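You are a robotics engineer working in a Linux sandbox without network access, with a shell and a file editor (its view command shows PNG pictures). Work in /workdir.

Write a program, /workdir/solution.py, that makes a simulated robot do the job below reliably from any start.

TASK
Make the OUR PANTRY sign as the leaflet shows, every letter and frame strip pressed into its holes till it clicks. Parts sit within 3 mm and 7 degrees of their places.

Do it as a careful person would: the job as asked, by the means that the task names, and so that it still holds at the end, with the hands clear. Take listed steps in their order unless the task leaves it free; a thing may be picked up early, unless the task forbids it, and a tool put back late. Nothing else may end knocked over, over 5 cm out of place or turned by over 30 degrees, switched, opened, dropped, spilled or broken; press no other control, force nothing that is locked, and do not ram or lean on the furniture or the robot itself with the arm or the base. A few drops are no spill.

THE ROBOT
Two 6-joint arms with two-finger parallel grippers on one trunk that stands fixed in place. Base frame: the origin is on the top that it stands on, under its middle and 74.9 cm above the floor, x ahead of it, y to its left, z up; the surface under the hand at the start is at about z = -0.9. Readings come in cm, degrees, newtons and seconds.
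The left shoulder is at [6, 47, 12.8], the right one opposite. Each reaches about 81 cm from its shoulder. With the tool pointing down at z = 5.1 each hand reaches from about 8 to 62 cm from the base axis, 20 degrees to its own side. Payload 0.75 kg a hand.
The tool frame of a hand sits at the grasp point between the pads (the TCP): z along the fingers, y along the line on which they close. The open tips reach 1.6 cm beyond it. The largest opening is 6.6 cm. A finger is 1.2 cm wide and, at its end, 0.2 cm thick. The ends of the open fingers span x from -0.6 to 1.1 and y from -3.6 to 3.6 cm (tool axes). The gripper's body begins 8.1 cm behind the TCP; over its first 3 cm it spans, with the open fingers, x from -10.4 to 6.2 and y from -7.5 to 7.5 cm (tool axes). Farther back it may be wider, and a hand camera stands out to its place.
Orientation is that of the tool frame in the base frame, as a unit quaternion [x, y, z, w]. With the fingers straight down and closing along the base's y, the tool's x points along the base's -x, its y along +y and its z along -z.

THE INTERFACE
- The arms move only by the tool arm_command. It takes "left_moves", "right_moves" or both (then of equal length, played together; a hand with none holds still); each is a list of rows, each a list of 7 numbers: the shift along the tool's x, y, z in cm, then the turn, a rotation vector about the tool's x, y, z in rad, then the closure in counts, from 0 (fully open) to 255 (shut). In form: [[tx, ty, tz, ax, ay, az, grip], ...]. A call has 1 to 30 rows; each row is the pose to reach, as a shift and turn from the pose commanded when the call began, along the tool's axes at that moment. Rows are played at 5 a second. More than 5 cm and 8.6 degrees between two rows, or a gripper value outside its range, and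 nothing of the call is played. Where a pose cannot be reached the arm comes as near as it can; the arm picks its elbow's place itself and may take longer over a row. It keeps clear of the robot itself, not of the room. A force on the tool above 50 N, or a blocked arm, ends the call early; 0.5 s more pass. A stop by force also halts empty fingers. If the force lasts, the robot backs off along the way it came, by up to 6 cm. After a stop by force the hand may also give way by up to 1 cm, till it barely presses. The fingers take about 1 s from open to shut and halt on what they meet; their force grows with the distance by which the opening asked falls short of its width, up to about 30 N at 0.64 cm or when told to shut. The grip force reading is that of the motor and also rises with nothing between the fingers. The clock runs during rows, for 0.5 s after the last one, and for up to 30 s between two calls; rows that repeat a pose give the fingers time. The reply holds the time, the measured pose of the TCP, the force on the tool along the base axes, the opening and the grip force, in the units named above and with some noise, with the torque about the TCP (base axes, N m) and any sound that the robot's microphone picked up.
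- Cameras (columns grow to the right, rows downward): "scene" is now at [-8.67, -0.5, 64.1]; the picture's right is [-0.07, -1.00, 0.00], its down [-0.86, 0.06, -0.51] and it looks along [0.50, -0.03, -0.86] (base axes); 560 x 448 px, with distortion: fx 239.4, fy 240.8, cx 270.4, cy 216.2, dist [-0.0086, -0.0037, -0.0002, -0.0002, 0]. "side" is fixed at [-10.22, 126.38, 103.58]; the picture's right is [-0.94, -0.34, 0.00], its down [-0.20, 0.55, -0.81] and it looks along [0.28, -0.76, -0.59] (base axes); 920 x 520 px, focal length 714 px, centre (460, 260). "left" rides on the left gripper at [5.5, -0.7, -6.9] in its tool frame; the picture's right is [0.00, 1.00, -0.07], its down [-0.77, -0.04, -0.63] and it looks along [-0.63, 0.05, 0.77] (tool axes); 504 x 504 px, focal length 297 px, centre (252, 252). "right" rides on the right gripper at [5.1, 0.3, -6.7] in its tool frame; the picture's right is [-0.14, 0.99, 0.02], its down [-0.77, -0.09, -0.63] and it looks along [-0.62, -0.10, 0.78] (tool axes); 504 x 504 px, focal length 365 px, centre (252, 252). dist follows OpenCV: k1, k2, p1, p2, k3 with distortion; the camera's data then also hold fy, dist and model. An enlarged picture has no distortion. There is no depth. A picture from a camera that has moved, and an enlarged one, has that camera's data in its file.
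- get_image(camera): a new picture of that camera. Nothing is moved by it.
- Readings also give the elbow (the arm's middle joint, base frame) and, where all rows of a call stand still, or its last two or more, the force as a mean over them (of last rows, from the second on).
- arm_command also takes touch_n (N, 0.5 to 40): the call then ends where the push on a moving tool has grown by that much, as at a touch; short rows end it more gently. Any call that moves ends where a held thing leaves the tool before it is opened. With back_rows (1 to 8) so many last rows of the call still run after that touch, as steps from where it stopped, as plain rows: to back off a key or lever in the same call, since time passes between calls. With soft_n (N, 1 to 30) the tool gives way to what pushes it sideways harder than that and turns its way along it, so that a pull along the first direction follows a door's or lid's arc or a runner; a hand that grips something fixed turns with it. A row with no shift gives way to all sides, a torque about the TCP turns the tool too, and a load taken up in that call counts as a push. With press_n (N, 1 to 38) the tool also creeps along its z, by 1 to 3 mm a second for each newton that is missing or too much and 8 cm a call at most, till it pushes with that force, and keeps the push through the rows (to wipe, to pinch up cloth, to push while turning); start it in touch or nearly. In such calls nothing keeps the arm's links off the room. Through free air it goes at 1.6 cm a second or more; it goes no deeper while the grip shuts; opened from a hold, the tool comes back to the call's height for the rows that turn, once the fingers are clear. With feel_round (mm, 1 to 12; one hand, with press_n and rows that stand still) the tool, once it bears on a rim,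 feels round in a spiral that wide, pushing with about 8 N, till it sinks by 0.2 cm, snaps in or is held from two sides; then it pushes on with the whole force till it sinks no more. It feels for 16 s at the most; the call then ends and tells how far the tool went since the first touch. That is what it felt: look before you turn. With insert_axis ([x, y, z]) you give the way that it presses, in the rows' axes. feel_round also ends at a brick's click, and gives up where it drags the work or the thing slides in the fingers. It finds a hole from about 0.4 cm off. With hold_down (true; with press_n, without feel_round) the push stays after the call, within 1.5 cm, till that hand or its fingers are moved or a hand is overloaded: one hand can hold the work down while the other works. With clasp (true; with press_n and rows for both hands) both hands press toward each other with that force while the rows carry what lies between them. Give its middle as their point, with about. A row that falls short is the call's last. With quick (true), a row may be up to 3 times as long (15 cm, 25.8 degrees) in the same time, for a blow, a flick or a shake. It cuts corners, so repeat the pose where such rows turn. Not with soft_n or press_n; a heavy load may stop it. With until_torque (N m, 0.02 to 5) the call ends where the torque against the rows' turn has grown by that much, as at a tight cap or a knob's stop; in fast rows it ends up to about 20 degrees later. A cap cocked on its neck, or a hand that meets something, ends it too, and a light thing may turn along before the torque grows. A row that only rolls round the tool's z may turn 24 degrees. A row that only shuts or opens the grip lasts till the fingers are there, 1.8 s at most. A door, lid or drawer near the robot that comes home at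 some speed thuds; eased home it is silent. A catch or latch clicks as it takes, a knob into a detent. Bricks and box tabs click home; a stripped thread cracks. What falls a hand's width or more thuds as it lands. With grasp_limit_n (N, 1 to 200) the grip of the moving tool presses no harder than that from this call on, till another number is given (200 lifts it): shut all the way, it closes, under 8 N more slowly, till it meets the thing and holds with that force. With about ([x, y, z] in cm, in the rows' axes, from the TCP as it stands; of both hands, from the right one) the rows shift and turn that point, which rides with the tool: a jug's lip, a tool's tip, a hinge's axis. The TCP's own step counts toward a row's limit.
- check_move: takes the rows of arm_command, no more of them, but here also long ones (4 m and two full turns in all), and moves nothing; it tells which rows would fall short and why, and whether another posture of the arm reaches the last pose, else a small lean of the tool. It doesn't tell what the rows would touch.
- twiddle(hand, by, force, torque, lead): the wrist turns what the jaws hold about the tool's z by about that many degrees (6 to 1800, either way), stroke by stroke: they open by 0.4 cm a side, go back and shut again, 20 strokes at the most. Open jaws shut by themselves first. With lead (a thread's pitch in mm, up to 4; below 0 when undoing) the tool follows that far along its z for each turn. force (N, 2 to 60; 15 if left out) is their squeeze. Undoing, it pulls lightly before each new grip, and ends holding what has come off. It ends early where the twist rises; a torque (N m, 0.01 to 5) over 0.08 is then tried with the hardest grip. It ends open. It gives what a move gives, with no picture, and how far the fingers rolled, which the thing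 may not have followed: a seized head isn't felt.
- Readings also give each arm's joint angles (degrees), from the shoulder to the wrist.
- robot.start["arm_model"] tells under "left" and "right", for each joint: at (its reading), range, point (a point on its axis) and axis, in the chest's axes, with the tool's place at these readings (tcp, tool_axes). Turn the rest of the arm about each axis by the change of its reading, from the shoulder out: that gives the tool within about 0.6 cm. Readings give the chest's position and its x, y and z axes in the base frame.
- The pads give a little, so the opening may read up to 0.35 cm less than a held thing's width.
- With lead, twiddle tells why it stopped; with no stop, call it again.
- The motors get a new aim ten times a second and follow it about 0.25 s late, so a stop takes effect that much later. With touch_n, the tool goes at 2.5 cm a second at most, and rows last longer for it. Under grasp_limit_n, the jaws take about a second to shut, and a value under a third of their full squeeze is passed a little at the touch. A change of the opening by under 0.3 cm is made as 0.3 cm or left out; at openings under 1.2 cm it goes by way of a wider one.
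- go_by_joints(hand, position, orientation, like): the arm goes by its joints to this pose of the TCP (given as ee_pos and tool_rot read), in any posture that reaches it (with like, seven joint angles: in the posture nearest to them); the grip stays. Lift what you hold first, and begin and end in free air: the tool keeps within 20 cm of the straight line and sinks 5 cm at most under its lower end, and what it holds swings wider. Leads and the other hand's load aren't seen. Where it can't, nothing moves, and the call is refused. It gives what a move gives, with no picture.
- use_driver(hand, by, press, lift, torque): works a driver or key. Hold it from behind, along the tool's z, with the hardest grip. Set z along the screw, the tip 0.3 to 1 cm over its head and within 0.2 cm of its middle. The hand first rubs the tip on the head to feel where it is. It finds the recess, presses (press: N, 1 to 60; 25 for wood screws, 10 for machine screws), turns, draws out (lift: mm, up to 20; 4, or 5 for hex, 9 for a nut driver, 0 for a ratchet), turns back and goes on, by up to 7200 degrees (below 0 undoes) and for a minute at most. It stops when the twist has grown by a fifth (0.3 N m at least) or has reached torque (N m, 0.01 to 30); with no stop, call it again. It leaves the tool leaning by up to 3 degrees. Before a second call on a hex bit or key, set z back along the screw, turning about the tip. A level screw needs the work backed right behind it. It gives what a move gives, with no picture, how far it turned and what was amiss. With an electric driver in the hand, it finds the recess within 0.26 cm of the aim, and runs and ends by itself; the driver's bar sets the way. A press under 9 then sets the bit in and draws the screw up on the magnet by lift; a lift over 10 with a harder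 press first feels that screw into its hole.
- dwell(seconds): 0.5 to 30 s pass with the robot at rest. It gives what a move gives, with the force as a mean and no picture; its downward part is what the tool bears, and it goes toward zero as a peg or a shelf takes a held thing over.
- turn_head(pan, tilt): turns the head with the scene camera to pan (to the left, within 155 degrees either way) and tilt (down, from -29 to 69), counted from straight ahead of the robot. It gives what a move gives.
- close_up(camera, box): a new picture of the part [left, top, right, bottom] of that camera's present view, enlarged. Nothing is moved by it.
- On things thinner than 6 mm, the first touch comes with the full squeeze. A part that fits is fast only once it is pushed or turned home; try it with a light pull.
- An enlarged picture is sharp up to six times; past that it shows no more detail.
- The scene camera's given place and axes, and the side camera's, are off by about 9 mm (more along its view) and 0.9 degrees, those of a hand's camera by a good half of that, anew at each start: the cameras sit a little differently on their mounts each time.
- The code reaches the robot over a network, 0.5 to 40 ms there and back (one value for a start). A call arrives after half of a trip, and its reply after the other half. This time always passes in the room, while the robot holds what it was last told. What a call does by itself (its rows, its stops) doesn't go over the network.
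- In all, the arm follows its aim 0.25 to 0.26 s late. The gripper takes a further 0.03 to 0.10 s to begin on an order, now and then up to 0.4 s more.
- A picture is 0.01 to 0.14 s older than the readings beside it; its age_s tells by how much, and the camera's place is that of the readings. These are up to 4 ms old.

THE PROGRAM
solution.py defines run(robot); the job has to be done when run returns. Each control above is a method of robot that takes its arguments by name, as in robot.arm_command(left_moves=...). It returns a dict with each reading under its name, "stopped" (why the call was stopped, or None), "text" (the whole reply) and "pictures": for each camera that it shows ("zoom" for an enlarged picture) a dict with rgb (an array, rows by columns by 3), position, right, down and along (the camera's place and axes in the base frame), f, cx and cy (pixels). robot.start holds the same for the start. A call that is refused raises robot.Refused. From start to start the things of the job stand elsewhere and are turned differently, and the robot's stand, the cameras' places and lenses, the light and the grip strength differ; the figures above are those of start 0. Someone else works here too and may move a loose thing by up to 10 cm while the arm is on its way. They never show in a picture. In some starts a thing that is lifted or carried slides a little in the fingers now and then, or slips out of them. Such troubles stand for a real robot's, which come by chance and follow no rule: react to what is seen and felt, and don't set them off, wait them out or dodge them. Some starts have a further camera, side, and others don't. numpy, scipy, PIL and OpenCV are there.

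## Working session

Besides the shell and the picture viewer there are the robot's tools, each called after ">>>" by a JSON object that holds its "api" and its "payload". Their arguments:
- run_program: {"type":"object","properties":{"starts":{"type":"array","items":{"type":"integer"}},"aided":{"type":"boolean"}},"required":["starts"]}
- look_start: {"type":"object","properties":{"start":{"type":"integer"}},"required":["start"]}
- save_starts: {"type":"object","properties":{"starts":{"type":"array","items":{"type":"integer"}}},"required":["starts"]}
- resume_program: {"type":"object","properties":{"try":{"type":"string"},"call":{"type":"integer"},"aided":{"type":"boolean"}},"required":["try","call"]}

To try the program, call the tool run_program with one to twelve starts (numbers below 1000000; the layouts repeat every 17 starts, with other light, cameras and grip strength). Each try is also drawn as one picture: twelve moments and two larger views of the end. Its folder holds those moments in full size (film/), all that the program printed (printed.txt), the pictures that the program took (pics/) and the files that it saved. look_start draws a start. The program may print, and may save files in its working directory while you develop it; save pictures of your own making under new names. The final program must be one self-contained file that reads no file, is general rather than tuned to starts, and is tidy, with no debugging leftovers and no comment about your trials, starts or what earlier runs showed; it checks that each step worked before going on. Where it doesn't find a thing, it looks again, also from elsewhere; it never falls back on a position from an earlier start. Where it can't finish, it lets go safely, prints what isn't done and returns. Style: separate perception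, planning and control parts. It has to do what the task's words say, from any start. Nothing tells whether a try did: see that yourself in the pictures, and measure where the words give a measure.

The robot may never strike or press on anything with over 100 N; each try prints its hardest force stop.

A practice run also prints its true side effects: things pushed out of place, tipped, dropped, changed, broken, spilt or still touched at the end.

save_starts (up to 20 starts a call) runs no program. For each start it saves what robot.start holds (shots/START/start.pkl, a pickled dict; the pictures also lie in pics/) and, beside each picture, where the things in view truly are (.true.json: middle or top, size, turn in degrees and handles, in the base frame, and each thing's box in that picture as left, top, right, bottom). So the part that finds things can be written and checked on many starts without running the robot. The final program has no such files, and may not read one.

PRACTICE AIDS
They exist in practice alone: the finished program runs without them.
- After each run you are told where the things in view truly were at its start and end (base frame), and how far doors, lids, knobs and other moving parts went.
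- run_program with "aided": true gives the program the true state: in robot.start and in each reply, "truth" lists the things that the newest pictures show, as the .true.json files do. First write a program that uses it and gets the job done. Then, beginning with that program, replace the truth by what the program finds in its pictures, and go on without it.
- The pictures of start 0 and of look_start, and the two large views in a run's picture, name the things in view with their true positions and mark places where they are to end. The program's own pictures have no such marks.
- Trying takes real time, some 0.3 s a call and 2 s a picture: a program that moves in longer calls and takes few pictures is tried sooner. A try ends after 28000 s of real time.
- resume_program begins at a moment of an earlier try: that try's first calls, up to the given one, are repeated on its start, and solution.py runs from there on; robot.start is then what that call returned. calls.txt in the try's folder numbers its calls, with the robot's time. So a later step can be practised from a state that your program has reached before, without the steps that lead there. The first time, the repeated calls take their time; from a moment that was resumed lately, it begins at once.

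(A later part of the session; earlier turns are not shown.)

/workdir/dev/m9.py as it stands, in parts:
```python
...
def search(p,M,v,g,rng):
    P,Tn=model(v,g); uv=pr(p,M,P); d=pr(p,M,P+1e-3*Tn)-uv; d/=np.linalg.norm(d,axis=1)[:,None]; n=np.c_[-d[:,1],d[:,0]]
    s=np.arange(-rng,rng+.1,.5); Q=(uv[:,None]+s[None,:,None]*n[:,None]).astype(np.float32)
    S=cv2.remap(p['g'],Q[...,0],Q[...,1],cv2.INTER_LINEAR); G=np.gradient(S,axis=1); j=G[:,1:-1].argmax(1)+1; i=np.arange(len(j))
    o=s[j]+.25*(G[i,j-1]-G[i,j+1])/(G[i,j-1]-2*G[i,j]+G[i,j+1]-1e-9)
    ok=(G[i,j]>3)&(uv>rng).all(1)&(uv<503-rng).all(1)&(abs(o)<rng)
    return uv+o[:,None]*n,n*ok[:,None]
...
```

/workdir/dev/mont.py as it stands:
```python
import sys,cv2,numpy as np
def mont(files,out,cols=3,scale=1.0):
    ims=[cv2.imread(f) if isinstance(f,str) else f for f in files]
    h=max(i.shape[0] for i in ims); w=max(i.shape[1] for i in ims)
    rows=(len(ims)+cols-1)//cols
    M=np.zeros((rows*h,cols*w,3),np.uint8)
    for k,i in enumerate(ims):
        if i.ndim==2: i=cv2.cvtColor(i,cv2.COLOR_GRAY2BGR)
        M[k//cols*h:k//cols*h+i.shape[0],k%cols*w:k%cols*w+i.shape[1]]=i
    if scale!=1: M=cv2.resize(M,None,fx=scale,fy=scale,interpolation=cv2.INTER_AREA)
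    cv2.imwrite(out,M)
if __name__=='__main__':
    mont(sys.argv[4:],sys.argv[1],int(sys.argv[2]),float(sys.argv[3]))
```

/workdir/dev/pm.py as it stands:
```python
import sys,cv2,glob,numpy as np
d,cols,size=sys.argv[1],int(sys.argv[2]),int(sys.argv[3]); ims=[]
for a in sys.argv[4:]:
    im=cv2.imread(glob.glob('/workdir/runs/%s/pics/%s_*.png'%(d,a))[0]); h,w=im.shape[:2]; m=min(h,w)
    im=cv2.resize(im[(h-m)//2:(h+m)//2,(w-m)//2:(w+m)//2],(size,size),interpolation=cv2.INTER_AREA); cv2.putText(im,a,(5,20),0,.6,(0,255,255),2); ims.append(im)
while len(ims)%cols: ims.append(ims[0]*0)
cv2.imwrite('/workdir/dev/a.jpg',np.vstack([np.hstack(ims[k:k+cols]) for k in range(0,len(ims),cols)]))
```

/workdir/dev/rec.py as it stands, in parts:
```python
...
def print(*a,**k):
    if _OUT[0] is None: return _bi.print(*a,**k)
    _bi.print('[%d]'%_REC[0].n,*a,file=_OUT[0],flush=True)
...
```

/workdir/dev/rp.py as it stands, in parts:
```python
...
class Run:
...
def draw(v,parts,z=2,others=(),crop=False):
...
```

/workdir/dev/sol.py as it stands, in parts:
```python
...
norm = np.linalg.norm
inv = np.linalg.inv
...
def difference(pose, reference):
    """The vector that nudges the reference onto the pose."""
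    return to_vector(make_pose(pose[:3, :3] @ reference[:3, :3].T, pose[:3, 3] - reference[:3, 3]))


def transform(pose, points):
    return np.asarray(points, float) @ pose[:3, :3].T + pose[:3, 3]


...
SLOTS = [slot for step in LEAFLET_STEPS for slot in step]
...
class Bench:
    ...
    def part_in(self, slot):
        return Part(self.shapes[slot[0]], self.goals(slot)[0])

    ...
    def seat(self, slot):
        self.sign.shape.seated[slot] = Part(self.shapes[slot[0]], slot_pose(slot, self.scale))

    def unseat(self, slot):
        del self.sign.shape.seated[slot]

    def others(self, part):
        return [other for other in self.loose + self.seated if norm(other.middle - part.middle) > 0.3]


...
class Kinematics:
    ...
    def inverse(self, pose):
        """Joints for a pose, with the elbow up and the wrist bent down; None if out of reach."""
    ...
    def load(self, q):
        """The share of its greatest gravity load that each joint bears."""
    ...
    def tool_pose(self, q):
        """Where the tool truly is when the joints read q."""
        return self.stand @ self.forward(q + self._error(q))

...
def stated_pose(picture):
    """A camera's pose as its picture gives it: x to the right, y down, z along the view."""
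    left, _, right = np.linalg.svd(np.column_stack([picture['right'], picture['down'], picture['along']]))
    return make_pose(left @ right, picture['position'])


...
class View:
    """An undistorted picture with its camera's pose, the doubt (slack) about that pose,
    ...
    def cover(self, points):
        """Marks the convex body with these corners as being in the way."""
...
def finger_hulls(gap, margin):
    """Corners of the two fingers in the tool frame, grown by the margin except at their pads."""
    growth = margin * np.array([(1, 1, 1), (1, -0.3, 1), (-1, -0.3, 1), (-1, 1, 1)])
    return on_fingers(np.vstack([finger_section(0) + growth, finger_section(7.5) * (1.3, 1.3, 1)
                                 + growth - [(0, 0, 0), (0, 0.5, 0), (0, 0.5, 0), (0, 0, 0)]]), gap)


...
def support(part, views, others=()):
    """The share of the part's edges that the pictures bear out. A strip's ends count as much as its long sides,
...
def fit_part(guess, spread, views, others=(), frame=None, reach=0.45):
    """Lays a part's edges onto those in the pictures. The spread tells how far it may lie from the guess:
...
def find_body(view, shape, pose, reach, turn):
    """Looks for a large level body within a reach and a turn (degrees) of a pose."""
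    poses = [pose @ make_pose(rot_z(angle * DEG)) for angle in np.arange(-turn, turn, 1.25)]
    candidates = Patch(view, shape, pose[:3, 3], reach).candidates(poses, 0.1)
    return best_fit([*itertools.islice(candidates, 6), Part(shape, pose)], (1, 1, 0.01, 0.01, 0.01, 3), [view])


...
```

```bash
cd /workdir && grep -h "seated" runs/018_*/log.txt runs/020_*/log.txt runs/022_*/log.txt | wc -l; for d in runs/018_* runs/020_* runs/022_*; do awk -v d=$(basename $d) '/=====/{slot=$3" "$4" "$5" "$6} /   down/{dn=$0} /   feel/{fl++} /=====/{fl=0} /   seated/{print d, slot, "feels",fl, "|", dn; print "       ",$0}' $d/log.txt; done | cut -c1-200 | head -120
```

```text
73
018_start52 ('R', 4.825, 3.615, 0) feels 0 | [103]    down -0.1 [ 0.06 -0.02  0.15  0.06 -0.01  0.16] [ 0.5 -0.4  0.7]
        [117]    seated left 0.5 3.0999999999999996 0.81 [-0.04  0.06  0.23  0.72  0.01  1.03]
018_start52 ('A', -7.01, -3.67, 0) feels 0 | [176]    down -0.1 [ 0.05 -0.05  0.11  0.04 -0.05  0.1 ] [-2.2  8.1  2.1]
        [190]    seated left 0.9 0.0 0.85 [-0.07  0.06  0.18  1.21  2.46  0.48]
018_start54 ('R', 4.825, 3.615, 0) feels 2 | [103]    down -0.1 [-0.02 -0.11  0.14 -0.01 -0.11  0.12] [-3.2  3.6  1. ]
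        [115]    seated left 0.3 2.8999999999999995 0.78 [ 0.02 -0.07  0.15  0.85 -0.09  0.44]
018_start54 ('A', -7.01, -3.67, 0) feels 0 | [183]    down -0.1 [ 0.02 -0.02  0.03  0.02 -0.02  0.02] [ 0.9 -2.2  5.5]
        [199]    seated left 0.6 1.3 0.75 [-0.    0.01  0.13  0.03 -0.37 -1.31]
018_start57 ('R', 4.825, 3.615, 0) feels 0 | [107]    down -0.1 [ 0.09 -0.12  0.13  0.09 -0.12  0.13] [ 1.8 -1.2  9.3]
        [122]    seated right 1.3 2.8999999999999995 0.88 [-0.03 -0.06  0.12 -0.3   0.21 -0.3 ]
018_start57 ('A', -7.01, -3.67, 0) feels 0 | [179]    down -0.1 [ 0.06 -0.04  0.1   0.06 -0.03  0.11] [ 0.5 -2.  10.5]
        [191]    seated left 0.2 1.3 0.77 [ 0.02 -0.01  0.15  0.65 -0.1   1.32]
018_start57 ('R', 7.075, -3.675, 0) feels 0 | [281]    down -0.1 [-0.01  0.01  0.11 -0.01  0.01  0.11] [-0.4  0.1  1.5]
        [295]    seated right 1.3 2.8999999999999995 0.83 [-0.14  0.13  0.13 -0.22  0.27 -0.29]
018_start60 ('R', 4.825, 3.615, 0) feels 0 | [95]    down -0.1 [ 0.   -0.05  0.15  0.   -0.05  0.15] [-2.6  9.2  3.9]
        [108]    seated left 0.3 2.8999999999999995 0.81 [-0.07 -0.    0.2   0.57  0.49 -0.22]
018_start60 ('N', -2.34, -3.66, 0) feels 0 | [190]    down -0.1 [ 0.08 -0.05  0.08  0.08 -0.05  0.07] [-0.9  0.2  5.1]
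        [205]    seated left 0.0 0.0 0.81 [-0.11  0.06  0.15  0.38  1.19 -0.3 ]
018_start61 ('U', 0.02, 3.61, 0) feels 0 | [71]    down -0.1 [ 0.05 -0.02  0.14  0.05 -0.02  0.14] [-5.4 10.4  1.1]
        [84]    seated right 1.5 3.0999999999999996 0.98 [-0.08 -0.02  0.13 -0.25  0.73  0.28]
018_start61 ('R', 4.825, 3.615, 0) feels 0 | [141]    down -0.1 [ 0.01 -0.02  0.11  0.01 -0.02  0.1 ] [-0.7  1.6  2.5]
        [150]    seated right 0.4 2.8999999999999995 0.9 [-0.01 -0.12  0.17 -0.58 -0.77  0.23]
018_start61 ('A', -7.01, -3.67, 0) feels 0 | [232]    down -0.1 [ 0.04 -0.09  0.11  0.04 -0.09  0.11] [ 0.2 -0.6  4.6]
        [241]    seated right 1.2 1.3 0.88 [-0.08 -0.02  0.09  0.32  0.93  0.08]
018_start61 ('N', -2.34, -3.66, 0) feels 0 | [265]    down -0.1 [ 0.01  0.04  0.08 -0.    0.03  0.08] [-2.6 10.2  0.7]
        [276]    seated right 1.0 0.0 0.88 [-0.05 -0.03  0.19  0.02  1.02 -0.07]
018_start61 ('T', 2.3, -3.67, 0) feels 0 | [377]    down -0.1 [-0.04 -0.03 -0.01 -0.04 -0.03 -0.01] [-0.3 -1.   2.2]
        [386]    seated left 1.8 0.0 0.96 [-0.04  0.07  0.14  0.21  0.25 -0.21]
018_start61 ('long strip', 0, 9.2, feels 0 | [446]    down -0.1 [-0.01  0.03  0.16 -0.01  0.04  0.13] [-2.4 -3.5  4.7]
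        [455]    seated right 0.0 0.0 1.0 [-0.   -0.   -0.01  0.1   0.   -0.05]
018_start61 ('long strip', 0, -9.2, feels 0 | [486]    down -0.1 [ 0.02  0.03  0.11  0.01 -0.02  0.1 ] [1.4 1.4 4.3]
        [495]    seated right 0.0 0.0 1.0 [ 0.    0.01  0.04 -0.44  0.24  0.02]
018_start61 ('short strip', -16, 0, feels 0 | [537]    down -0.1 [0.03 0.08 0.08 0.05 0.08 0.06] [ 3.4  3.2 10.2]
        [547]    seated right 0.0 0.0 0.73 [-0.03  0.    0.06 -0.43  0.83 -0.  ]
018_start61 ('short strip', 16, 0, feels 0 | [600]    down -0.1 [ 0.05 -0.03  0.07  0.05 -0.03  0.06] [-1.7 10.1  3.8]
        [610]    seated left 0.6 0.0 0.53 [ 0.02 -0.01  0.02 -0.23  0.04  0.13]
018_start63 ('R', 4.825, 3.615, 0) feels 0 | [134]    down -0.1 [ 0.01 -0.01  0.15  0.   -0.02  0.15] [-1.1 -1.4  4.1]
        [144]    seated right 0.4 2.8999999999999995 0.88 [ 0.02 -0.08  0.24 -0.46 -1.15  0.11]
018_start63 ('O', -4.79, 3.64, 0) feels 0 | [200]    down -0.1 [0.07 0.06 0.08 0.07 0.06 0.07] [-1.6  0.3  8. ]
        [208]    seated right 0.3 3.3 0.92 [-0.02 -0.01  0.14 -0.7   0.72 -0.93]
018_start63 ('A', -7.01, -3.67, 0) feels 0 | [237]    down -0.1 [-0.01 -0.04  0.09  0.   -0.05  0.1 ] [-1.3  2.4  2. ]
        [248]    seated right 1.3 1.3 0.82 [-0.07  0.07  0.15  0.46  0.66  0.94]
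018_start63 ('N', -2.34, -3.66, 0) feels 0 | [282]    down -0.1 [ 0.03 -0.01  0.11  0.04  0.    0.11] [-0.8 -0.4  0. ]
        [294]    seated right 1.0 0.0 0.88 [ 0.08 -0.38  0.16  0.12  0.47 -0.08]
018_start63 ('long strip', 0, 9.2, feels 0 | [463]    down -0.1 [0.04 0.06 0.16 0.04 0.1  0.12] [1.  0.6 5.1]
        [474]    seated right 0.0 0.0 1.0 [ 0.    0.03  0.   -0.01  0.18 -0.  ]
018_start63 ('long strip', 0, -9.2, feels 0 | [503]    down -0.1 [0.02 0.06 0.11 0.02 0.02 0.08] [-0.7 -1.5  3.7]
        [513]    seated right 0.5 0.0 1.0 [-0.01 -0.04  0.04  0.45  0.12 -0.04]
018_start63 ('short strip', -16, 0, feels 3 | [557]    down -0.1 [0.03 0.12 0.05 0.04 0.12 0.  ] [ 8.3  6.1 -0.3]
        [566]    seated right 0.6 0.0 0.94 [ 0.07 -0.01  0.06 -0.32  0.5   0.02]
018_start64 ('R', 4.825, 3.615, 0) feels 0 | [94]    down -0.1 [ 0.02 -0.02  0.25  0.01 -0.01  0.25] [-0.3  0.1  0.2]
        [101]    seated left 0.4 2.8999999999999995 0.88 [ 0.02  0.06  0.14 -0.02 -0.11  0.28]
018_start65 ('U', 0.02, 3.61, 0) feels 3 | [74]    down -0.1 [ 0.02 -0.15  0.11  0.01 -0.17  0.11] [ 1.5 -2.9  1. ]
        [89]    seated left 0.6 3.3 0.97 [-0.03 -0.17  0.23  0.17  0.14  0.35]
018_start65 ('R', 4.825, 3.615, 0) feels 0 | [120]    down -0.1 [-0.02 -0.04  0.12 -0.01 -0.05  0.11] [-0.9  2.4  6.9]
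        [131]    seated left 0.4 2.8999999999999995 0.86 [ 0.03  0.02  0.18  0.36 -0.44  0.49]
018_start65 ('O', -4.79, 3.64, 0) feels 0 | [159]    down -0.1 [-0.04 -0.03  0.09 -0.04 -0.03  0.08] [ 0.1 -2.2  8.1]
        [172]    seated left 0.4 3.6999999999999993 0.96 [ 0.03 -0.01  0.14  0.17  0.15 -1.46]
018_start65 ('A', -7.01, -3.67, 0) feels 0 | [202]    down -0.1 [ 0.02 -0.05  0.13  0.02 -0.04  0.12] [-1.8  6.2  3.7]
        [214]    seated left 0.7 1.3 0.89 [ 0.01 -0.01  0.15  0.32 -0.07 -0.44]
018_start65 ('N', -2.34, -3.66, 0) feels 0 | [241]    down -0.1 [ 0.   -0.02  0.11 -0.   -0.01  0.12] [ 0.3 -0.8  2.7]
        [253]    seated left 0.0 0.0 0.81 [-0.01  0.02  0.19  0.6   0.36 -0.47]
018_start65 ('P', -11.69, -3.73, 0) feels 9 | [303]    down -0.1 [ 0.01 -0.17  0.29  0.04 -0.13  0.25] [  5.4 -11.5  -1.2]
        [317]    seated right 1.3 1.9 0.84 [-0.01 -0.15  0.15  0.32  0.96  0.33]
018_start65 ('R', 7.075, -3.675, 0) feels 1 | [349]    down -0.1 [ 0.12 -0.08  0.14  0.12 -0.08  0.13] [ 0.8 -1.5  8. ]
        [361]    seated left 0.4 0.0 0.75 [ 0.02 -0.07  0.21  0.48  0.8  -1.79]
018_start65 ('Y', 11.75, -3.62, 0) feels 0 | [418]    down -0.1 [ 0.05 -0.08  0.11  0.04 -0.07  0.11] [-0.9 -0.2  6.7]
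        [431]    seated left 0.6 0.0 0.94 [ 0.03  0.01  0.21  1.6   0.97 -0.  ]
018_start65 ('long strip', 0, 9.2, feels 0 | [473]    down -0.1 [0.04 0.07 0.09 0.07 0.07 0.13] [-0.2 -1.9  5.1]
        [487]    seated right 0.0 0.0 0.81 [ 0.01  0.    0.12  0.15 -0.05  0.1 ]
018_start65 ('long strip', 0, -9.2, feels 0 | [518]    down -0.1 [ 0.01 -0.02  0.1   0.02 -0.02  0.09] [-2.8 -4.1  6.5]
        [529]    seated right 0.0 0.0 0.96 [ 0.06  0.13  0.05 -0.08  0.29  0.04]
018_start65 ('short strip', -16, 0, feels 0 | [570]    down -0.1 [0.07 0.   0.11 0.07 0.01 0.05] [-0.6 -1.5  8. ]
        [586]    seated right 0.0 0.0 1.0 [ 0.   -0.01  0.01 -0.11 -0.05 -0.08]
018_start65 ('short strip', 16, 0, feels 0 | [637]    down -0.1 [ 0.03 -0.02  0.12  0.03 -0.02  0.06] [0.1 0.1 6.2]
        [648]    seated left 0.0 0.0 1.0 [-0.    0.03  0.14  1.61 -0.45  0.26]
018_start66 ('U', 0.02, 3.61, 0) feels 4 | [85]    down -0.1 [ 0.37 -0.46  0.22  0.37 -0.47  0.2 ] [-0.7  1.1  1.4]
        [100]    seated left 0.6 3.499999999999999 0.94 [-0.06  0.05  0.15  0.03  1.93 -0.17]
018_start66 ('U', 0.02, 3.61, 0) feels 4 | [85]    down -0.1 [ 0.37 -0.46  0.22  0.37 -0.47  0.2 ] [-0.7  1.1  1.4]
        [113]    seated left 0.5 3.3 0.92 [-0.08  0.02  0.07  0.36 -0.27 -0.35]
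018_start66 ('U', 0.02, 3.61, 0) feels 4 | [85]    down -0.1 [ 0.37 -0.46  0.22  0.37 -0.47  0.2 ] [-0.7  1.1  1.4]
        [123]    seated left 1.0 0.0 0.9 [-0.03  0.01  0.1   0.08  2.16 -0.42]
018_start67 ('R', 4.825, 3.615, 0) feels 1 | [109]    down -0.1 [ 0.    0.1   0.06 -0.01  0.09  0.07] [-3.9 10.4  1.6]
        [123]    seated right 1.6 3.0999999999999996 0.68 [-0.06  0.14  0.2   0.44  0.51  0.6 ]
018_start67 ('A', -7.01, -3.67, 0) feels 1 | [181]    down -0.1 [ 0.01 -0.06  0.08  0.01 -0.06  0.07] [-3.1  8.7  1.1]
        [193]    seated right 1.2 1.3 0.81 [-0.04  0.05  0.14 -0.    0.82  0.02]
018_start67 ('P', -11.69, -3.73, 0) feels 0 | [251]    down -0.1 [ 0.01 -0.05  0.13  0.01 -0.05  0.11] [-3.   8.5  3.2]
        [263]    seated right 1.3 2.0999999999999996 0.84 [ 0.05 -0.07  0.13 -0.02  0.61  0.58]
018_start67 ('R', 7.075, -3.675, 0) feels 1 | [323]    down -0.1 [0.01 0.07 0.13 0.   0.07 0.13] [-3.5 -3.6  4.2]
        [333]    seated right 0.4 0.0 0.85 [-0.01  0.04  0.19 -0.63  0.95 -0.42]
020_start101 ('short strip', 16, 0, feels 4 | [580]    down -0.1 [ 0.01 -0.    0.06  0.05 -0.    0.04] [-2.4 -1.9  1.6]
        [594]    seated right 1.4 0.0 1.0 [0.06 0.   0.06 0.2  0.45 0.2 ]
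020_start104 ('R', 4.825, 3.615, 0) feels 0 | [104]    down -0.1 [ 0.01 -0.06  0.17  0.01 -0.06  0.17] [ 1.7 -1.1  1.4]
        [118]    seated right 1.3 2.8999999999999995 0.86 [-0.03  0.02  0.14  0.1   0.67 -0.4 ]
020_start104 ('A', -7.01, -3.67, 0) feels 0 | [178]    down -0.1 [ 0.03 -0.04  0.13  0.03 -0.05  0.13] [-4.1 11.2  2.1]
        [192]    seated left 0.2 1.3 0.89 [ 0.04 -0.02  0.07 -0.1  -0.48  1.27]
020_start104 ('R', 7.075, -3.675, 0) feels 0 | [286]    down -0.1 [ 0.08 -0.1   0.09  0.08 -0.1   0.1 ] [-0.1 -1.3  9.4]
        [298]    seated right 1.3 2.8999999999999995 0.83 [-0.02 -0.01  0.12  0.02  0.27 -0.36]
020_start105 ('U', 0.02, 3.61, 0) feels 1 | [71]    down -0.1 [ 0.08 -0.14  0.1   0.07 -0.12  0.1 ] [ 4.1 -7.2  0.4]
        [81]    seated left 1.1 3.0999999999999996 0.93 [ 0.   -0.16  0.17  0.26  0.66  0.16]
020_start105 ('R', 4.825, 3.615, 0) feels 0 | [113]    down -0.1 [0.04 0.02 0.12 0.03 0.01 0.11] [ 1.  -0.8  4.9]
        [123]    seated left 0.3 2.8999999999999995 0.75 [-0.01  0.05  0.16  0.46  1.55  0.17]
020_start105 ('O', -4.79, 3.64, 0) feels 0 | [154]    down -0.1 [ 0.03 -0.01  0.08  0.03 -0.01  0.1 ] [-0.5 -0.3  6.4]
        [164]    seated left 0.9 3.0999999999999996 0.89 [-0.04  0.12  0.16  0.78  1.33  0.93]
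020_start105 ('A', -7.01, -3.67, 0) feels 0 | [196]    down -0.1 [ 0.03 -0.13  0.13  0.02 -0.12  0.13] [-7.5  8.6  2.7]
        [206]    seated left 0.6 1.3 0.76 [ 0.05 -0.11  0.14  0.02  0.18  1.03]
020_start105 ('N', -2.34, -3.66, 0) feels 0 | [235]    down -0.1 [ 0.04 -0.07  0.1   0.04 -0.07  0.08] [-1.8  3.5  2.7]
        [246]    seated left 0.0 0.0 0.72 [-0.02  0.04  0.15  0.68  0.92 -0.19]
020_start105 ('P', -11.69, -3.73, 0) feels 0 | [277]    down -0.1 [ 0.03 -0.07  0.08  0.03 -0.07  0.07] [-4.2  5.6  2.5]
        [293]    seated left 1.0 1.9 0.88 [-0.04  0.02  0.08 -0.97  0.57 -0.4 ]
020_start105 ('R', 7.075, -3.675, 0) feels 1 | [325]    down -0.1 [ 0.04 -0.14  0.08  0.03 -0.15  0.06] [ 0.3 -2.4  0.8]
        [333]    seated left 0.3 2.8999999999999995 0.75 [-0.04 -0.11  0.2   0.97  1.82 -0.45]
020_start105 ('T', 2.3, -3.67, 0) feels 0 | [366]    down -0.1 [ 0.04 -0.04  0.12  0.04 -0.04  0.12] [-4.3  8.8  1.5]
        [377]    seated left 1.2 0.0 0.89 [-0.04  0.03  0.26  0.04  0.96  0.26]
020_start105 ('long strip', 0, -9.2, feels 7 | [483]    down -0.1 [-0.06  0.28  0.11 -0.08  0.15  0.12] [-1.4 -8.9 -0.1]
        [497]    seated right 1.0 0.0 1.0 [ 0.01  0.06 -0.01 -0.15 -0.02 -0.01]
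020_start105 ('short strip', -16, 0, feels 0 | [541]    down -0.1 [-0.02  0.07  0.1  -0.03  0.07  0.11] [1.5 2.2 2.2]
        [551]    seated right 0.8 0.0 0.58 [ 0.13 -0.01  0.01  0.16  0.07 -0.07]
020_start106 ('R', 4.825, 3.615, 0) feels 0 | [96]    down -0.1 [ 0.04 -0.05  0.09  0.03 -0.04  0.1 ] [ 1.7 -1.6  9.2]
        [107]    seated right 1.4 3.0999999999999996 0.86 [-0.03  0.    0.18 -0.77  0.66 -0.73]
```

```bash
cd /workdir && cat > dev/dn.py <<'EOF'
import glob,re,numpy as np,collections
out=collections.defaultdict(list)
for d in sorted(glob.glob('runs/01[68]_*')+glob.glob('runs/02[02]_*')):
    slot=None; seq=[]
    def flush():
        if slot and seq: out[slot].append((d[5:],list(seq)))
    for l in open(d+'/log.txt'):
        if '=====' in l: flush(); slot=l.split("'")[1]; seq=[]
        m=re.search(r'   (down|feel) (\S+) \[(.*?)\]',l)
        if m: v=np.array(m.group(3).split(),float); seq.append((m.group(1)[0],float(m.group(2)),round((v[2]+v[5])/2,2)))
    flush()
for k in ('long strip','short strip'):
    print(k, np.sort([s[-1][2] for _,s in out[k]]))
print('letters',np.percentile([s[-1][2] for k in out if len(k)==1 for _,s in out[k]],[0,5,50,95,99,100]))
for k in ('long strip','short strip'):
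  for d,s in out[k]:
    if any(x[0]=='f' for x in s): print(k,d,' '.join('%s%.2f'%(x[0],x[2]) for x in s))
EOF
python3 dev/dn.py
```

```text
long strip [0.02 0.02 0.02 0.03 0.03 0.03 0.04 0.04 0.04 0.05 0.06 0.06 0.06 0.06
 0.06 0.06 0.07 0.08 0.08 0.08 0.08 0.08 0.08 0.08 0.08 0.08 0.08 0.08
 0.1  0.1  0.1  0.1  0.1  0.11 0.11 0.11 0.11 0.11 0.11 0.11 0.12 0.12
 0.12 0.12 0.12 0.12 0.12 0.12 0.12 0.12 0.12 0.13 0.13 0.14 0.14 0.14
 0.14 0.14 0.15 0.15 0.16 0.16 0.17 0.17 0.18 0.18 0.18 0.2  0.23 0.24
 0.28]
short strip [-0.02 -0.02 -0.01  0.    0.    0.    0.01  0.02  0.02  0.02  0.03  0.03
  0.03  0.03  0.04  0.04  0.04  0.04  0.05  0.06  0.06  0.06  0.06  0.06
  0.06  0.06  0.06  0.07  0.07  0.08  0.08  0.08  0.08  0.08  0.08  0.08
  0.08  0.09  0.09  0.09  0.1   0.1   0.1   0.1   0.1   0.1   0.1   0.1
  0.1   0.1   0.11  0.11  0.11  0.11  0.11  0.11  0.12  0.12  0.12  0.13
  0.14  0.14  0.15  0.16  0.16  0.16  0.18  0.19]
letters [-0.12    0.02    0.105   0.18    0.2965  1.43  ]
long strip 016_start18 d0.80 d0.80 d0.50 d0.50 f0.52 f0.50 f0.49 f0.48 d0.48 f0.44 f0.09 d0.08
long strip 016_start19 d0.48 d0.67 d0.62 f0.60 f0.15 d0.02
long strip 020_start105 d0.72 d0.72 d0.71 f0.72 f0.71 f0.69 f0.68 d0.70 f0.66 f0.64 f0.34 d0.12
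long strip 022_start113 d0.78 d0.67 d0.63 f0.62 f0.24 d0.12
short strip 016_start21 d0.78 d0.78 d0.74 f0.20 d0.06
short strip 016_start23 d1.20 d1.23 d0.90 f0.82 f0.82 f0.80 f0.83 d0.84 f0.70 f0.50 f0.20 d0.16
short strip 016_start23 d1.27 d1.04 d1.02 d1.01 f1.02 f1.03 f1.00 f1.01 d1.00 f1.00 f1.04 f0.98 f1.02 d0.94 d0.90 d0.52 d0.15 d0.03
short strip 018_start59 d0.70 d0.62 d0.62 d0.60 f0.48 f0.11 d0.08
short strip 018_start60 d0.73 d0.72 d0.72 f0.70 f0.66 f0.08 d0.06
short strip 018_start63 d0.98 d0.77 d0.76 f0.76 f0.66 f0.05 d0.02
short strip 018_start67 d0.93 d0.89 f0.66 f0.42 f0.30 d0.06
short strip 020_start100 d0.71 d0.68 d0.56 d0.58 f0.42 d0.00
short strip 020_start101 d0.97 d0.64 d0.64 f0.64 f0.68 f0.67 f0.16 d0.05
short strip 020_start103 d0.64 d0.64 d0.68 f0.64 f0.27 d0.02
short strip 020_start108 d0.66 d0.57 d0.60 d0.61 f0.62 f0.04 d-0.02
short strip 020_start111 d0.71 d0.62 d0.60 d0.63 f0.55 f0.08 d0.06
```

```bash
cd /workdir && cat > dev/nr.py <<'EOF'
# views of runs without recorder, using the calibration of a recorded run of the same start
import json
from rp import *
class Bare(Run):
    def __init__(s,name,folder): Run.__init__(s,name); s.folder='/workdir/runs/'+folder
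    def picture(s,n,gap=6.6):
        f=glob.glob(s.folder+'/pics/%03d_*.png'%n)[0]; p=json.load(open(f[:-3]+'json')); p['rgb']=cv2.imread(f)[:,:,::-1].copy()
        cam=f[:-4].split('_')[-1]
        if cam=='zoom': return View(p,s.cal[2],0.06)
        k=s.kin[cam]; q=k.inverse(stated_pose(p)@inv(k.stated_mount)); v=View(p,k.tool_pose(q)@k.mount,0.02); v.tool=k.tool_pose(q)
        for hull in finger_hulls(gap+0.1,0.12): v.cover(transform(v.tool,hull))
        return v
EOF
cat > dev/b1.py <<'EOF'
from nr import *
r=Bare('22_113','021_start113'); b=r.bench
for s in SLOTS[:10]: b.seat(s)
slot=SLOTS[9]
sc=r.picture(383); b.unseat(slot)
t=fit_part(b.sign,(1,1,.01,.01,.01,3),[sc],[],reach=.7); print(t.score,difference(t.pose,b.sign.pose)); b.sign.pose=t.pose; b.seat(slot)
ims=[]
for n in (411,426,446,464,466,487,507,522,547,566):
    v=r.picture(n)
    if n==464:
        t=find_body(v,b.sign.shape,b.sign.pose,14,40); print('sign',t.score,difference(t.pose,b.sign.pose)); b.sign.pose=t.pose
    part=b.part_in(slot)
    for spread,reach in (((0.3,0.3,0.1,1,1,2),.45),((0.3,0.3,0.3,2,2,2),.7)):
        seen=fit_part(part,spread,[v],b.others(part),reach=reach)
        d=transform(inv(part.pose)@seen.pose,part.shape.peg_tips)-part.shape.peg_tips
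        print(n,round(seen.score,2),d.ravel(),norm(d,axis=1), support(part,[v],b.others(part)))
    ims.append(cv2.resize(draw(v,[seen],1),(400,400)))
cv2.imwrite('dev/a.jpg',np.vstack([np.hstack(ims[:5]),np.hstack(ims[5:])]))
EOF
python3 dev/b1.py
```

```text
0.8803905614320586 [-0.241  0.273 -0.002  0.     0.     0.002]
411 0.95 [-0.036  0.852  0.695 -0.063  0.087 -0.107] [1.1   0.151] 0.0
411 0.95 [0.078 0.848 0.803 0.057 0.081 0.239] [1.17  0.259] 0.0
426 0.91 [ 0.248  0.566 -0.279  0.236  0.022  0.218] [0.678 0.322] 0.17105263157894735
426 0.87 [ 0.144  0.549 -0.32   0.13   0.022  0.272] [0.652 0.302] 0.17105263157894735
446 0.79 [ 0.005  0.784  0.234 -0.01   0.049 -0.098] [0.819 0.11 ] 0.027056277056277056
446 0.81 [-0.005  0.802  0.31  -0.021  0.046 -0.105] [0.86  0.116] 0.027056277056277056
sign 0.8629825889477668 [ 0.     0.013 -0.002  0.     0.     0.   ]
464 1.0 [ 0.181  0.908  0.268  0.16   0.055 -0.19 ] [0.964 0.254] 0.32723369653602213
464 1.0 [ 0.061  0.796  0.617  0.037 -0.002 -0.028] [1.009 0.046] 0.32723369653602213
466 0.92 [ 0.115  0.71  -0.09   0.104  0.039  0.064] [0.724 0.128] 0.22918229557389339
466 0.86 [0.401 0.671 0.013 0.387 0.03  0.477] [0.782 0.615] 0.22918229557389339
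487 0.9 [ 0.167  0.636 -0.051  0.157 -0.023  0.046] [0.66  0.165] 0.2192192192192192
487 0.85 [ 0.424  0.593  0.128  0.412 -0.035  0.539] [0.74  0.679] 0.2192192192192192
507 0.9 [ 0.233  0.654 -0.022  0.223 -0.021  0.146] [0.695 0.267] 0.18506493506493507
507 0.91 [ 0.157  0.662  0.139  0.146 -0.014  0.294] [0.694 0.328] 0.18506493506493507
522 0.88 [ 0.207  0.5   -0.016  0.201 -0.019  0.037] [0.541 0.205] 0.3403575989782886
522 0.86 [ 0.166  0.508  0.055  0.16  -0.019  0.069] [0.538 0.176] 0.3403575989782886
547 0.95 [ 0.038  0.505 -0.133  0.032  0.018  0.067] [0.524 0.077] 0.3473368342085521
547 0.9 [ 0.386  0.47  -0.147  0.376  0.017  0.372] [0.626 0.529] 0.3473368342085521
566 0.9 [ 0.297  0.574 -0.006  0.29   0.04   0.153] [0.646 0.33 ] 0.29220779220779214
566 0.9 [0.139 0.582 0.235 0.132 0.033 0.271] [0.643 0.303] 0.29220779220779214
```

View /workdir/dev/a.jpg

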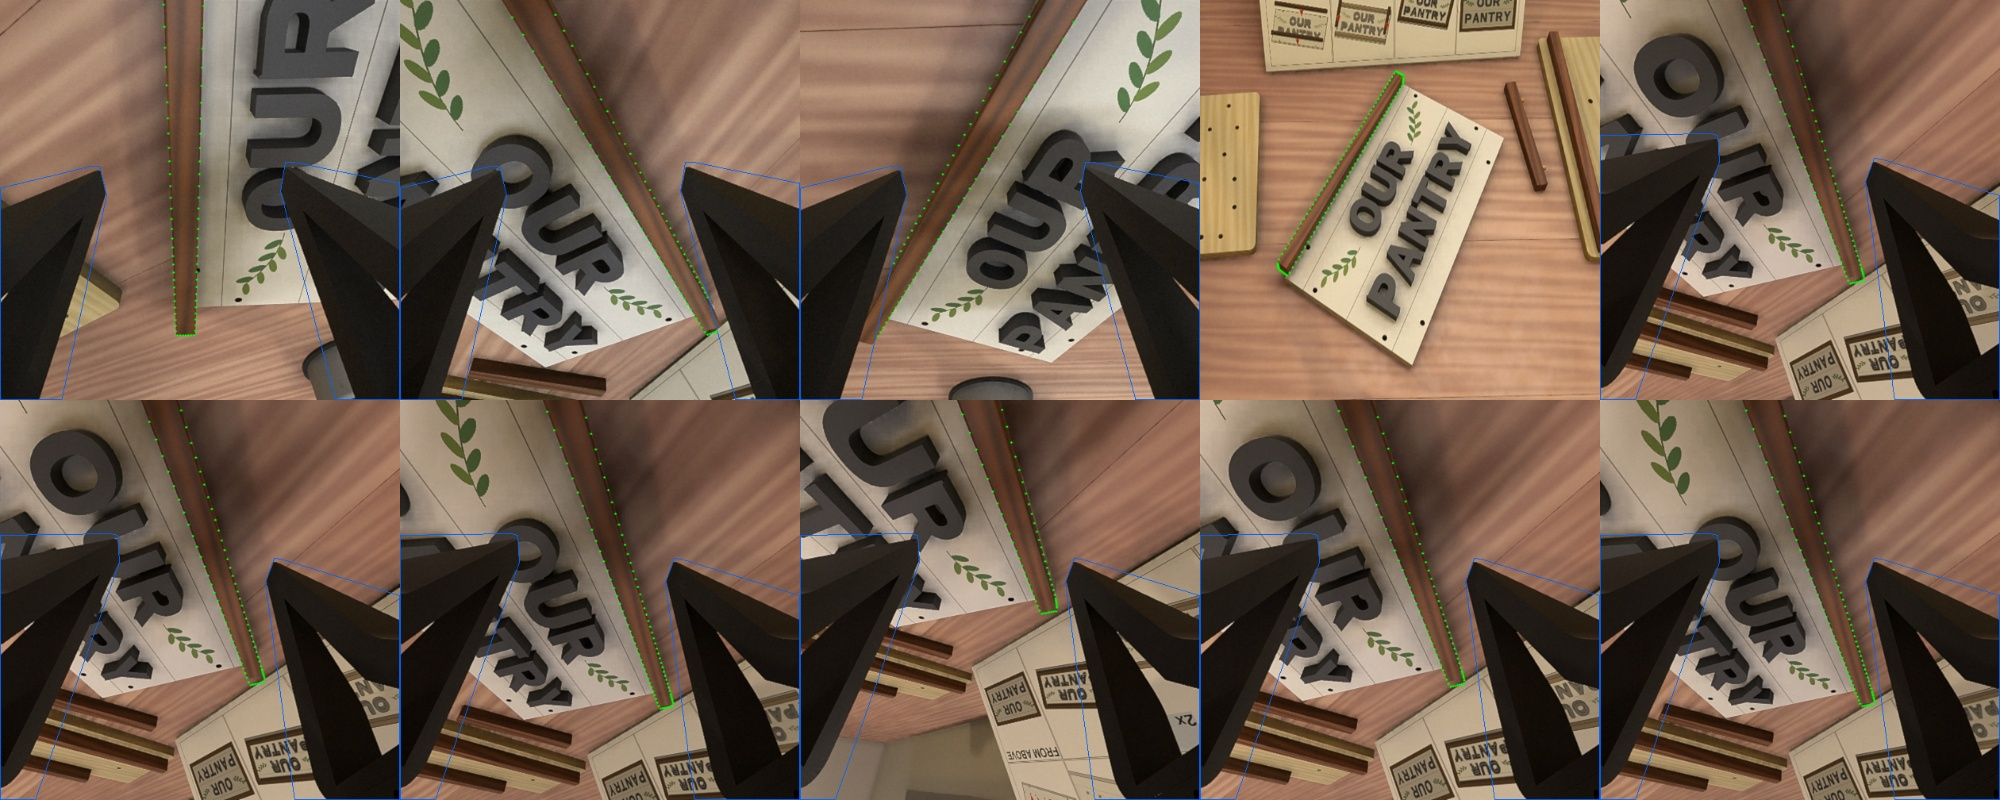

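```bash
cd /workdir && cat runs/021_start119/printed.txt; ls runs/021_start119/pics | grep png | awk -F_ '$1>290' | tr '\n' ' '; echo; grep -n "get_image\|close_up" runs/021_start119/calls.txt | awk -F: '$1>250{print $2}' | awk '{printf "%s%s ",$1,substr($4,1,1)}'; echo; cat dev/e10.py; cat dev/ed.py
```

```text
Setback: the left arm stopped: stopped in row 7 (left hand): the held thing left the tool; the commanded pose is now the measured one
Setback: no A is in sight
Setback: no R is in sight
Setback: no R is in sight
Setback: no R is in sight
Setback: the fingers did not get the R
Setback: the fingers did not get the R
Setback: the R has moved
Not done: R, T, Y, long strip, long strip, short strip, short strip
291_zoom.png 309_left.png 311_left.png 314_left.png 316_left.png 318_left.png 322_zoom.png 323_zoom.png 324_zoom.png 327_right.png 329_right.png 332_left.png 334_left.png 339_right.png 342_right.png 344_right.png 346_right.png 351_left.png 353_left.png 356_right.png 359_left.png 362_right.png 367_left.png 369_left.png 372_right.png 375_left.png 378_right.png 382_left.png 385_left.png 388_right.png 391_left.png 394_right.png 397_zoom.png 398_zoom.png 399_zoom.png 402_right.png 404_right.png 407_left.png 409_left.png 414_right.png 417_right.png 419_right.png 421_right.png 425_left.png 427_left.png 431_right.png 434_left.png 437_right.png 441_left.png 443_left.png 446_right.png 449_left.png 452_right.png 457_left.png 459_left.png 462_right.png 465_left.png 468_right.png 471_zoom.png 472_zoom.png 473_zoom.png 476_right.png 478_right.png 481_left.png 483_left.png 486_right.png 502_zoom.png 503_zoom.png 504_zoom.png 506_left.png 508_left.png 513_right.png 516_right.png 518_right.png 520_right.png 523_left.png 525_left.png 528_left.png 543_zoom.png 544_zoom.png 545_zoom.png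 547_left.png 549_left.png 552_left.png 
256g 257c 274g 276g 279g 281g 283g 286c 287c 288c 290g 292g 295g 297g 301g 304g 306g 308g 312g 314g 317g 320g 323g 327g 329g 332g 335g 338g 342g 344g 347g 350g 353g 356c 357c 358c 360g 362g 365g 367g 371g 374g 376g 378g 382g 384g 387g 390g 393g 397g 399g 402g 405g 408g 412g 414g 417g 420g 423g 426c 427c 428c 430g 432g 435g 437g 440g 455c 456c 457c 459g 461g 465g 468g 470g 472g 475g 477g 479g 494c 495c 496c 498g 500g 502g 

# experiment: open the fingers once during each part's carry
_move = Job.move
_done = set()
def _dropping_move(self, arm, q):
    slot = self.bench.open_slots[0] if self.bench and self.bench.open_slots else None
    if not self.carries(arm) or slot in _done:
        return _move(self, arm, q)
    _done.add(slot)
    rng = np.random.default_rng(int(self.link.readings['t'] * 10))
    if rng.random() > (0.33 if self.grip.load.shape.is_letter else 0.8):
        return _move(self, arm, q)
    way = self.planner.path(arm.hand, arm.aim, q, self.grip.load)
    k = int(rng.choice([2, 6, 10, 13, 16, 18, 20]))
    tilt = rng.random() < 0.15 and self.grip.load.shape.is_letter
    print('DROP', slot[0], k, tilt)
    if tilt:
        arm.travel(way[:k + 1], 14)
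        ends = make_pose(position=FINGER_END)
        for _ in range(30):
            axis = rot_z(rng.uniform(0, 6.28))[:, 0]
            pose = nudged(arm.pose @ ends, np.r_[0, 0, 2.0, axis * rng.uniform(45, 75) * DEG]) @ inv(ends)
            j = arm.kinematics.joints_for(pose)
            if j is not None and self.planner.arm_room(arm.hand, j) > 3 and abs(j - arm.aim).max() < 1.6:
                arm.glide(shifted(arm.pose, UP * 2.0)); arm.glide(pose, speed=12)
                break
        arm.set_opening(self.grip.hold.width + 2)
    else:
        call = self.link.call
        def opening_call(name, **a):
            rows = a[arm.hand + '_moves']
            first = max(int(len(rows) * k / 20) - 2, 0)
            for row in rows[first:]:
                row[6] = float(np.clip(255 * (1 - (self.grip.hold.width + 1) / FULL_GAP), 0, 255))
            return call(name, **a)
        self.link.call = opening_call
        try:
            arm.travel(way[:k + 3], 14)
        finally:
            self.link.call = call
    self.link.call('dwell', seconds=1)
    raise Setback('dropped on purpose')
Job.move = _dropping_move
def sub(f,a,b,n=1):
    f='/workdir/src/'+f+'.py'; s=open(f).read(); assert a in s,(f,a); open(f,'w').write(s.replace(a,b) if n==0 else s.replace(a,b,n))
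def cut(f,a,b,new):
    f='/workdir/src/'+f+'.py'; s=open(f).read(); i=s.index(a); j=s.index(b,i) if b else len(s); open(f,'w').write(s[:i]+new+s[j:])
```

```bash
cd /workdir && python3 dev/pm.py 021_start119 4 420 322 327 476 478 481 483 486 502 513 528 543 552
```

```text
(no output)
```

View /workdir/dev/a.jpg

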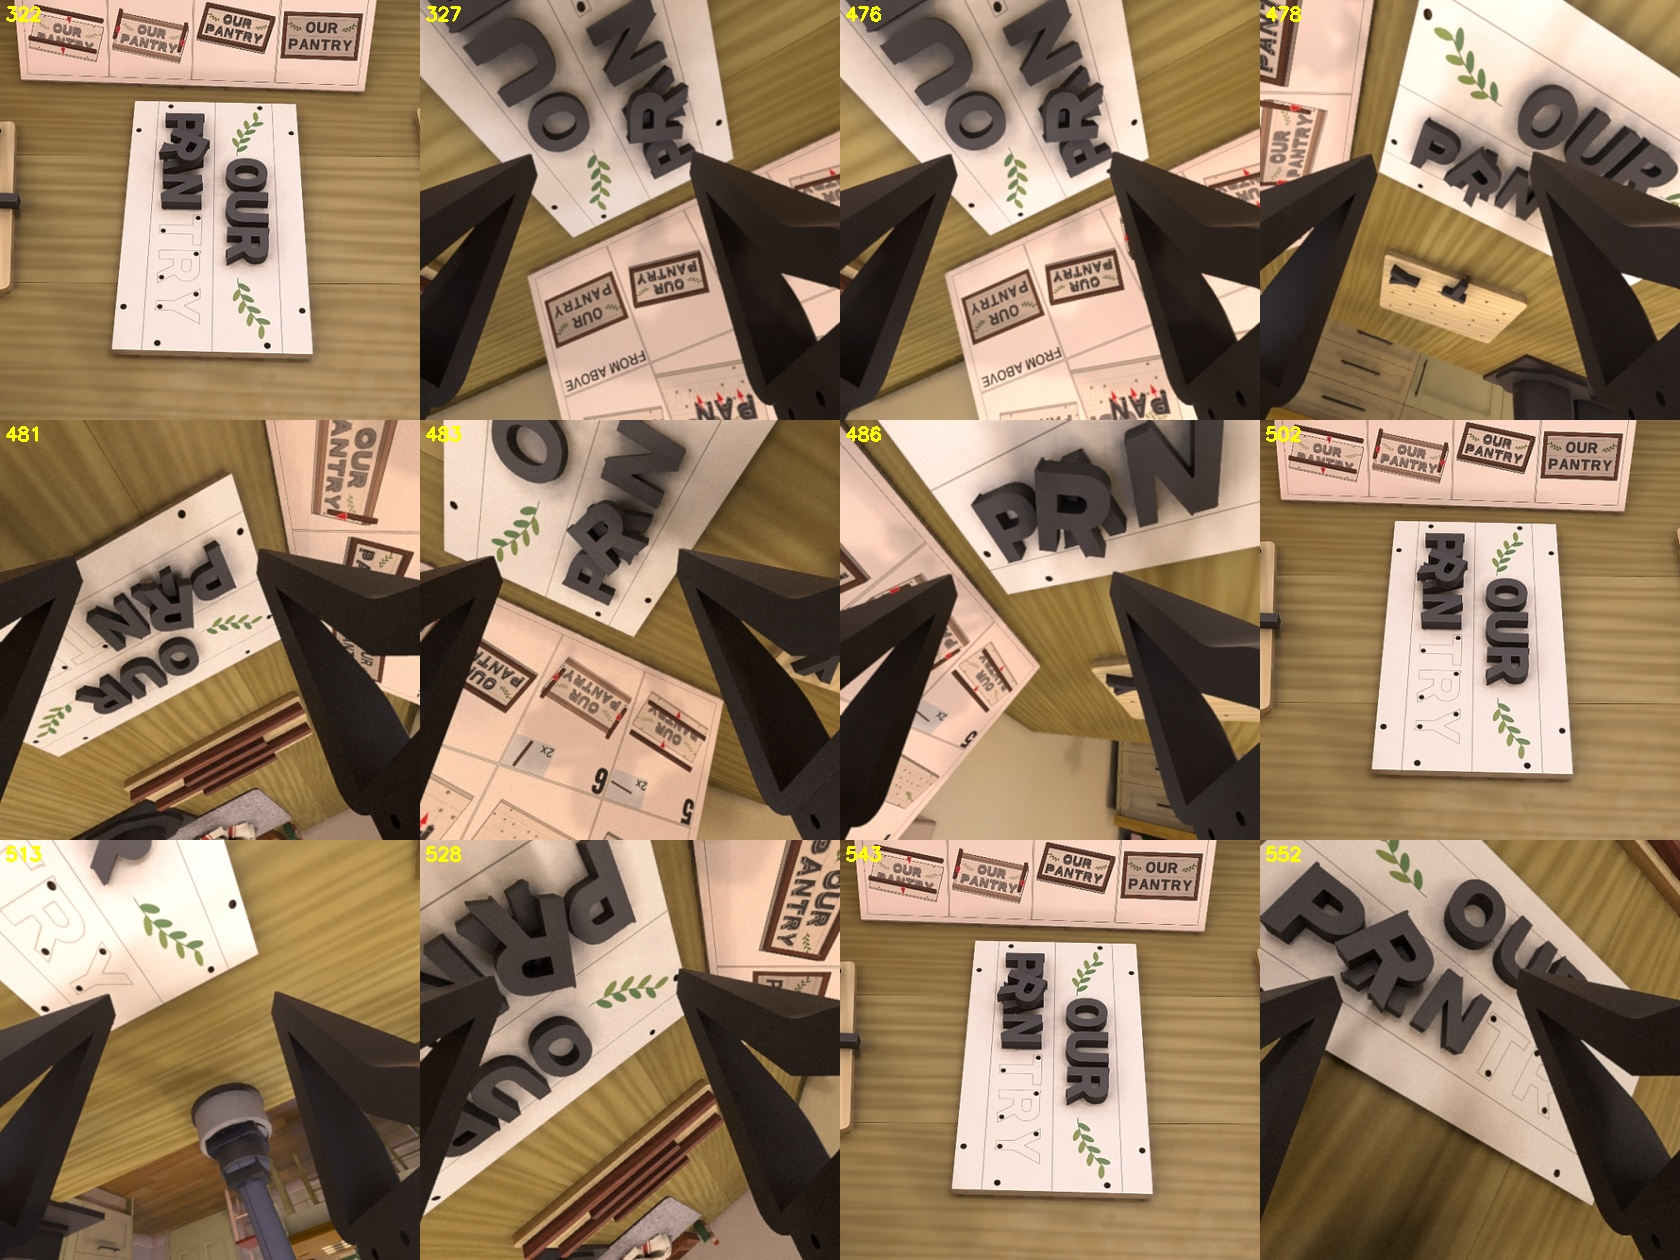

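```bash
cd /workdir && ls runs/021_start119/pics | grep png | awk -F_ '$1>55 && $1<325' | tr '\n' ' '; python3 dev/pm.py 021_start119 7 280 $(ls runs/021_start119/pics | grep png | awk -F_ '$1>125 && $1<325{print $1}')
```

```text
056_right.png 059_zoom.png 060_zoom.png 061_zoom.png 062_zoom.png 066_left.png 079_left.png 080_zoom.png 106_left.png 121_zoom.png 122_zoom.png 123_zoom.png 126_left.png 137_left.png 138_zoom.png 152_left.png 162_left.png 174_right.png 177_right.png 179_right.png 181_right.png 184_right.png 195_right.png 196_zoom.png 211_zoom.png 212_zoom.png 214_zoom.png 218_left.png 220_left.png 222_left.png 224_left.png 227_left.png 237_left.png 238_zoom.png 252_left.png 261_left.png 262_zoom.png 277_left.png 290_left.png 291_zoom.png 309_left.png 311_left.png 314_left.png 316_left.png 318_left.png 322_zoom.png 323_zoom.png 324_zoom.png 
```

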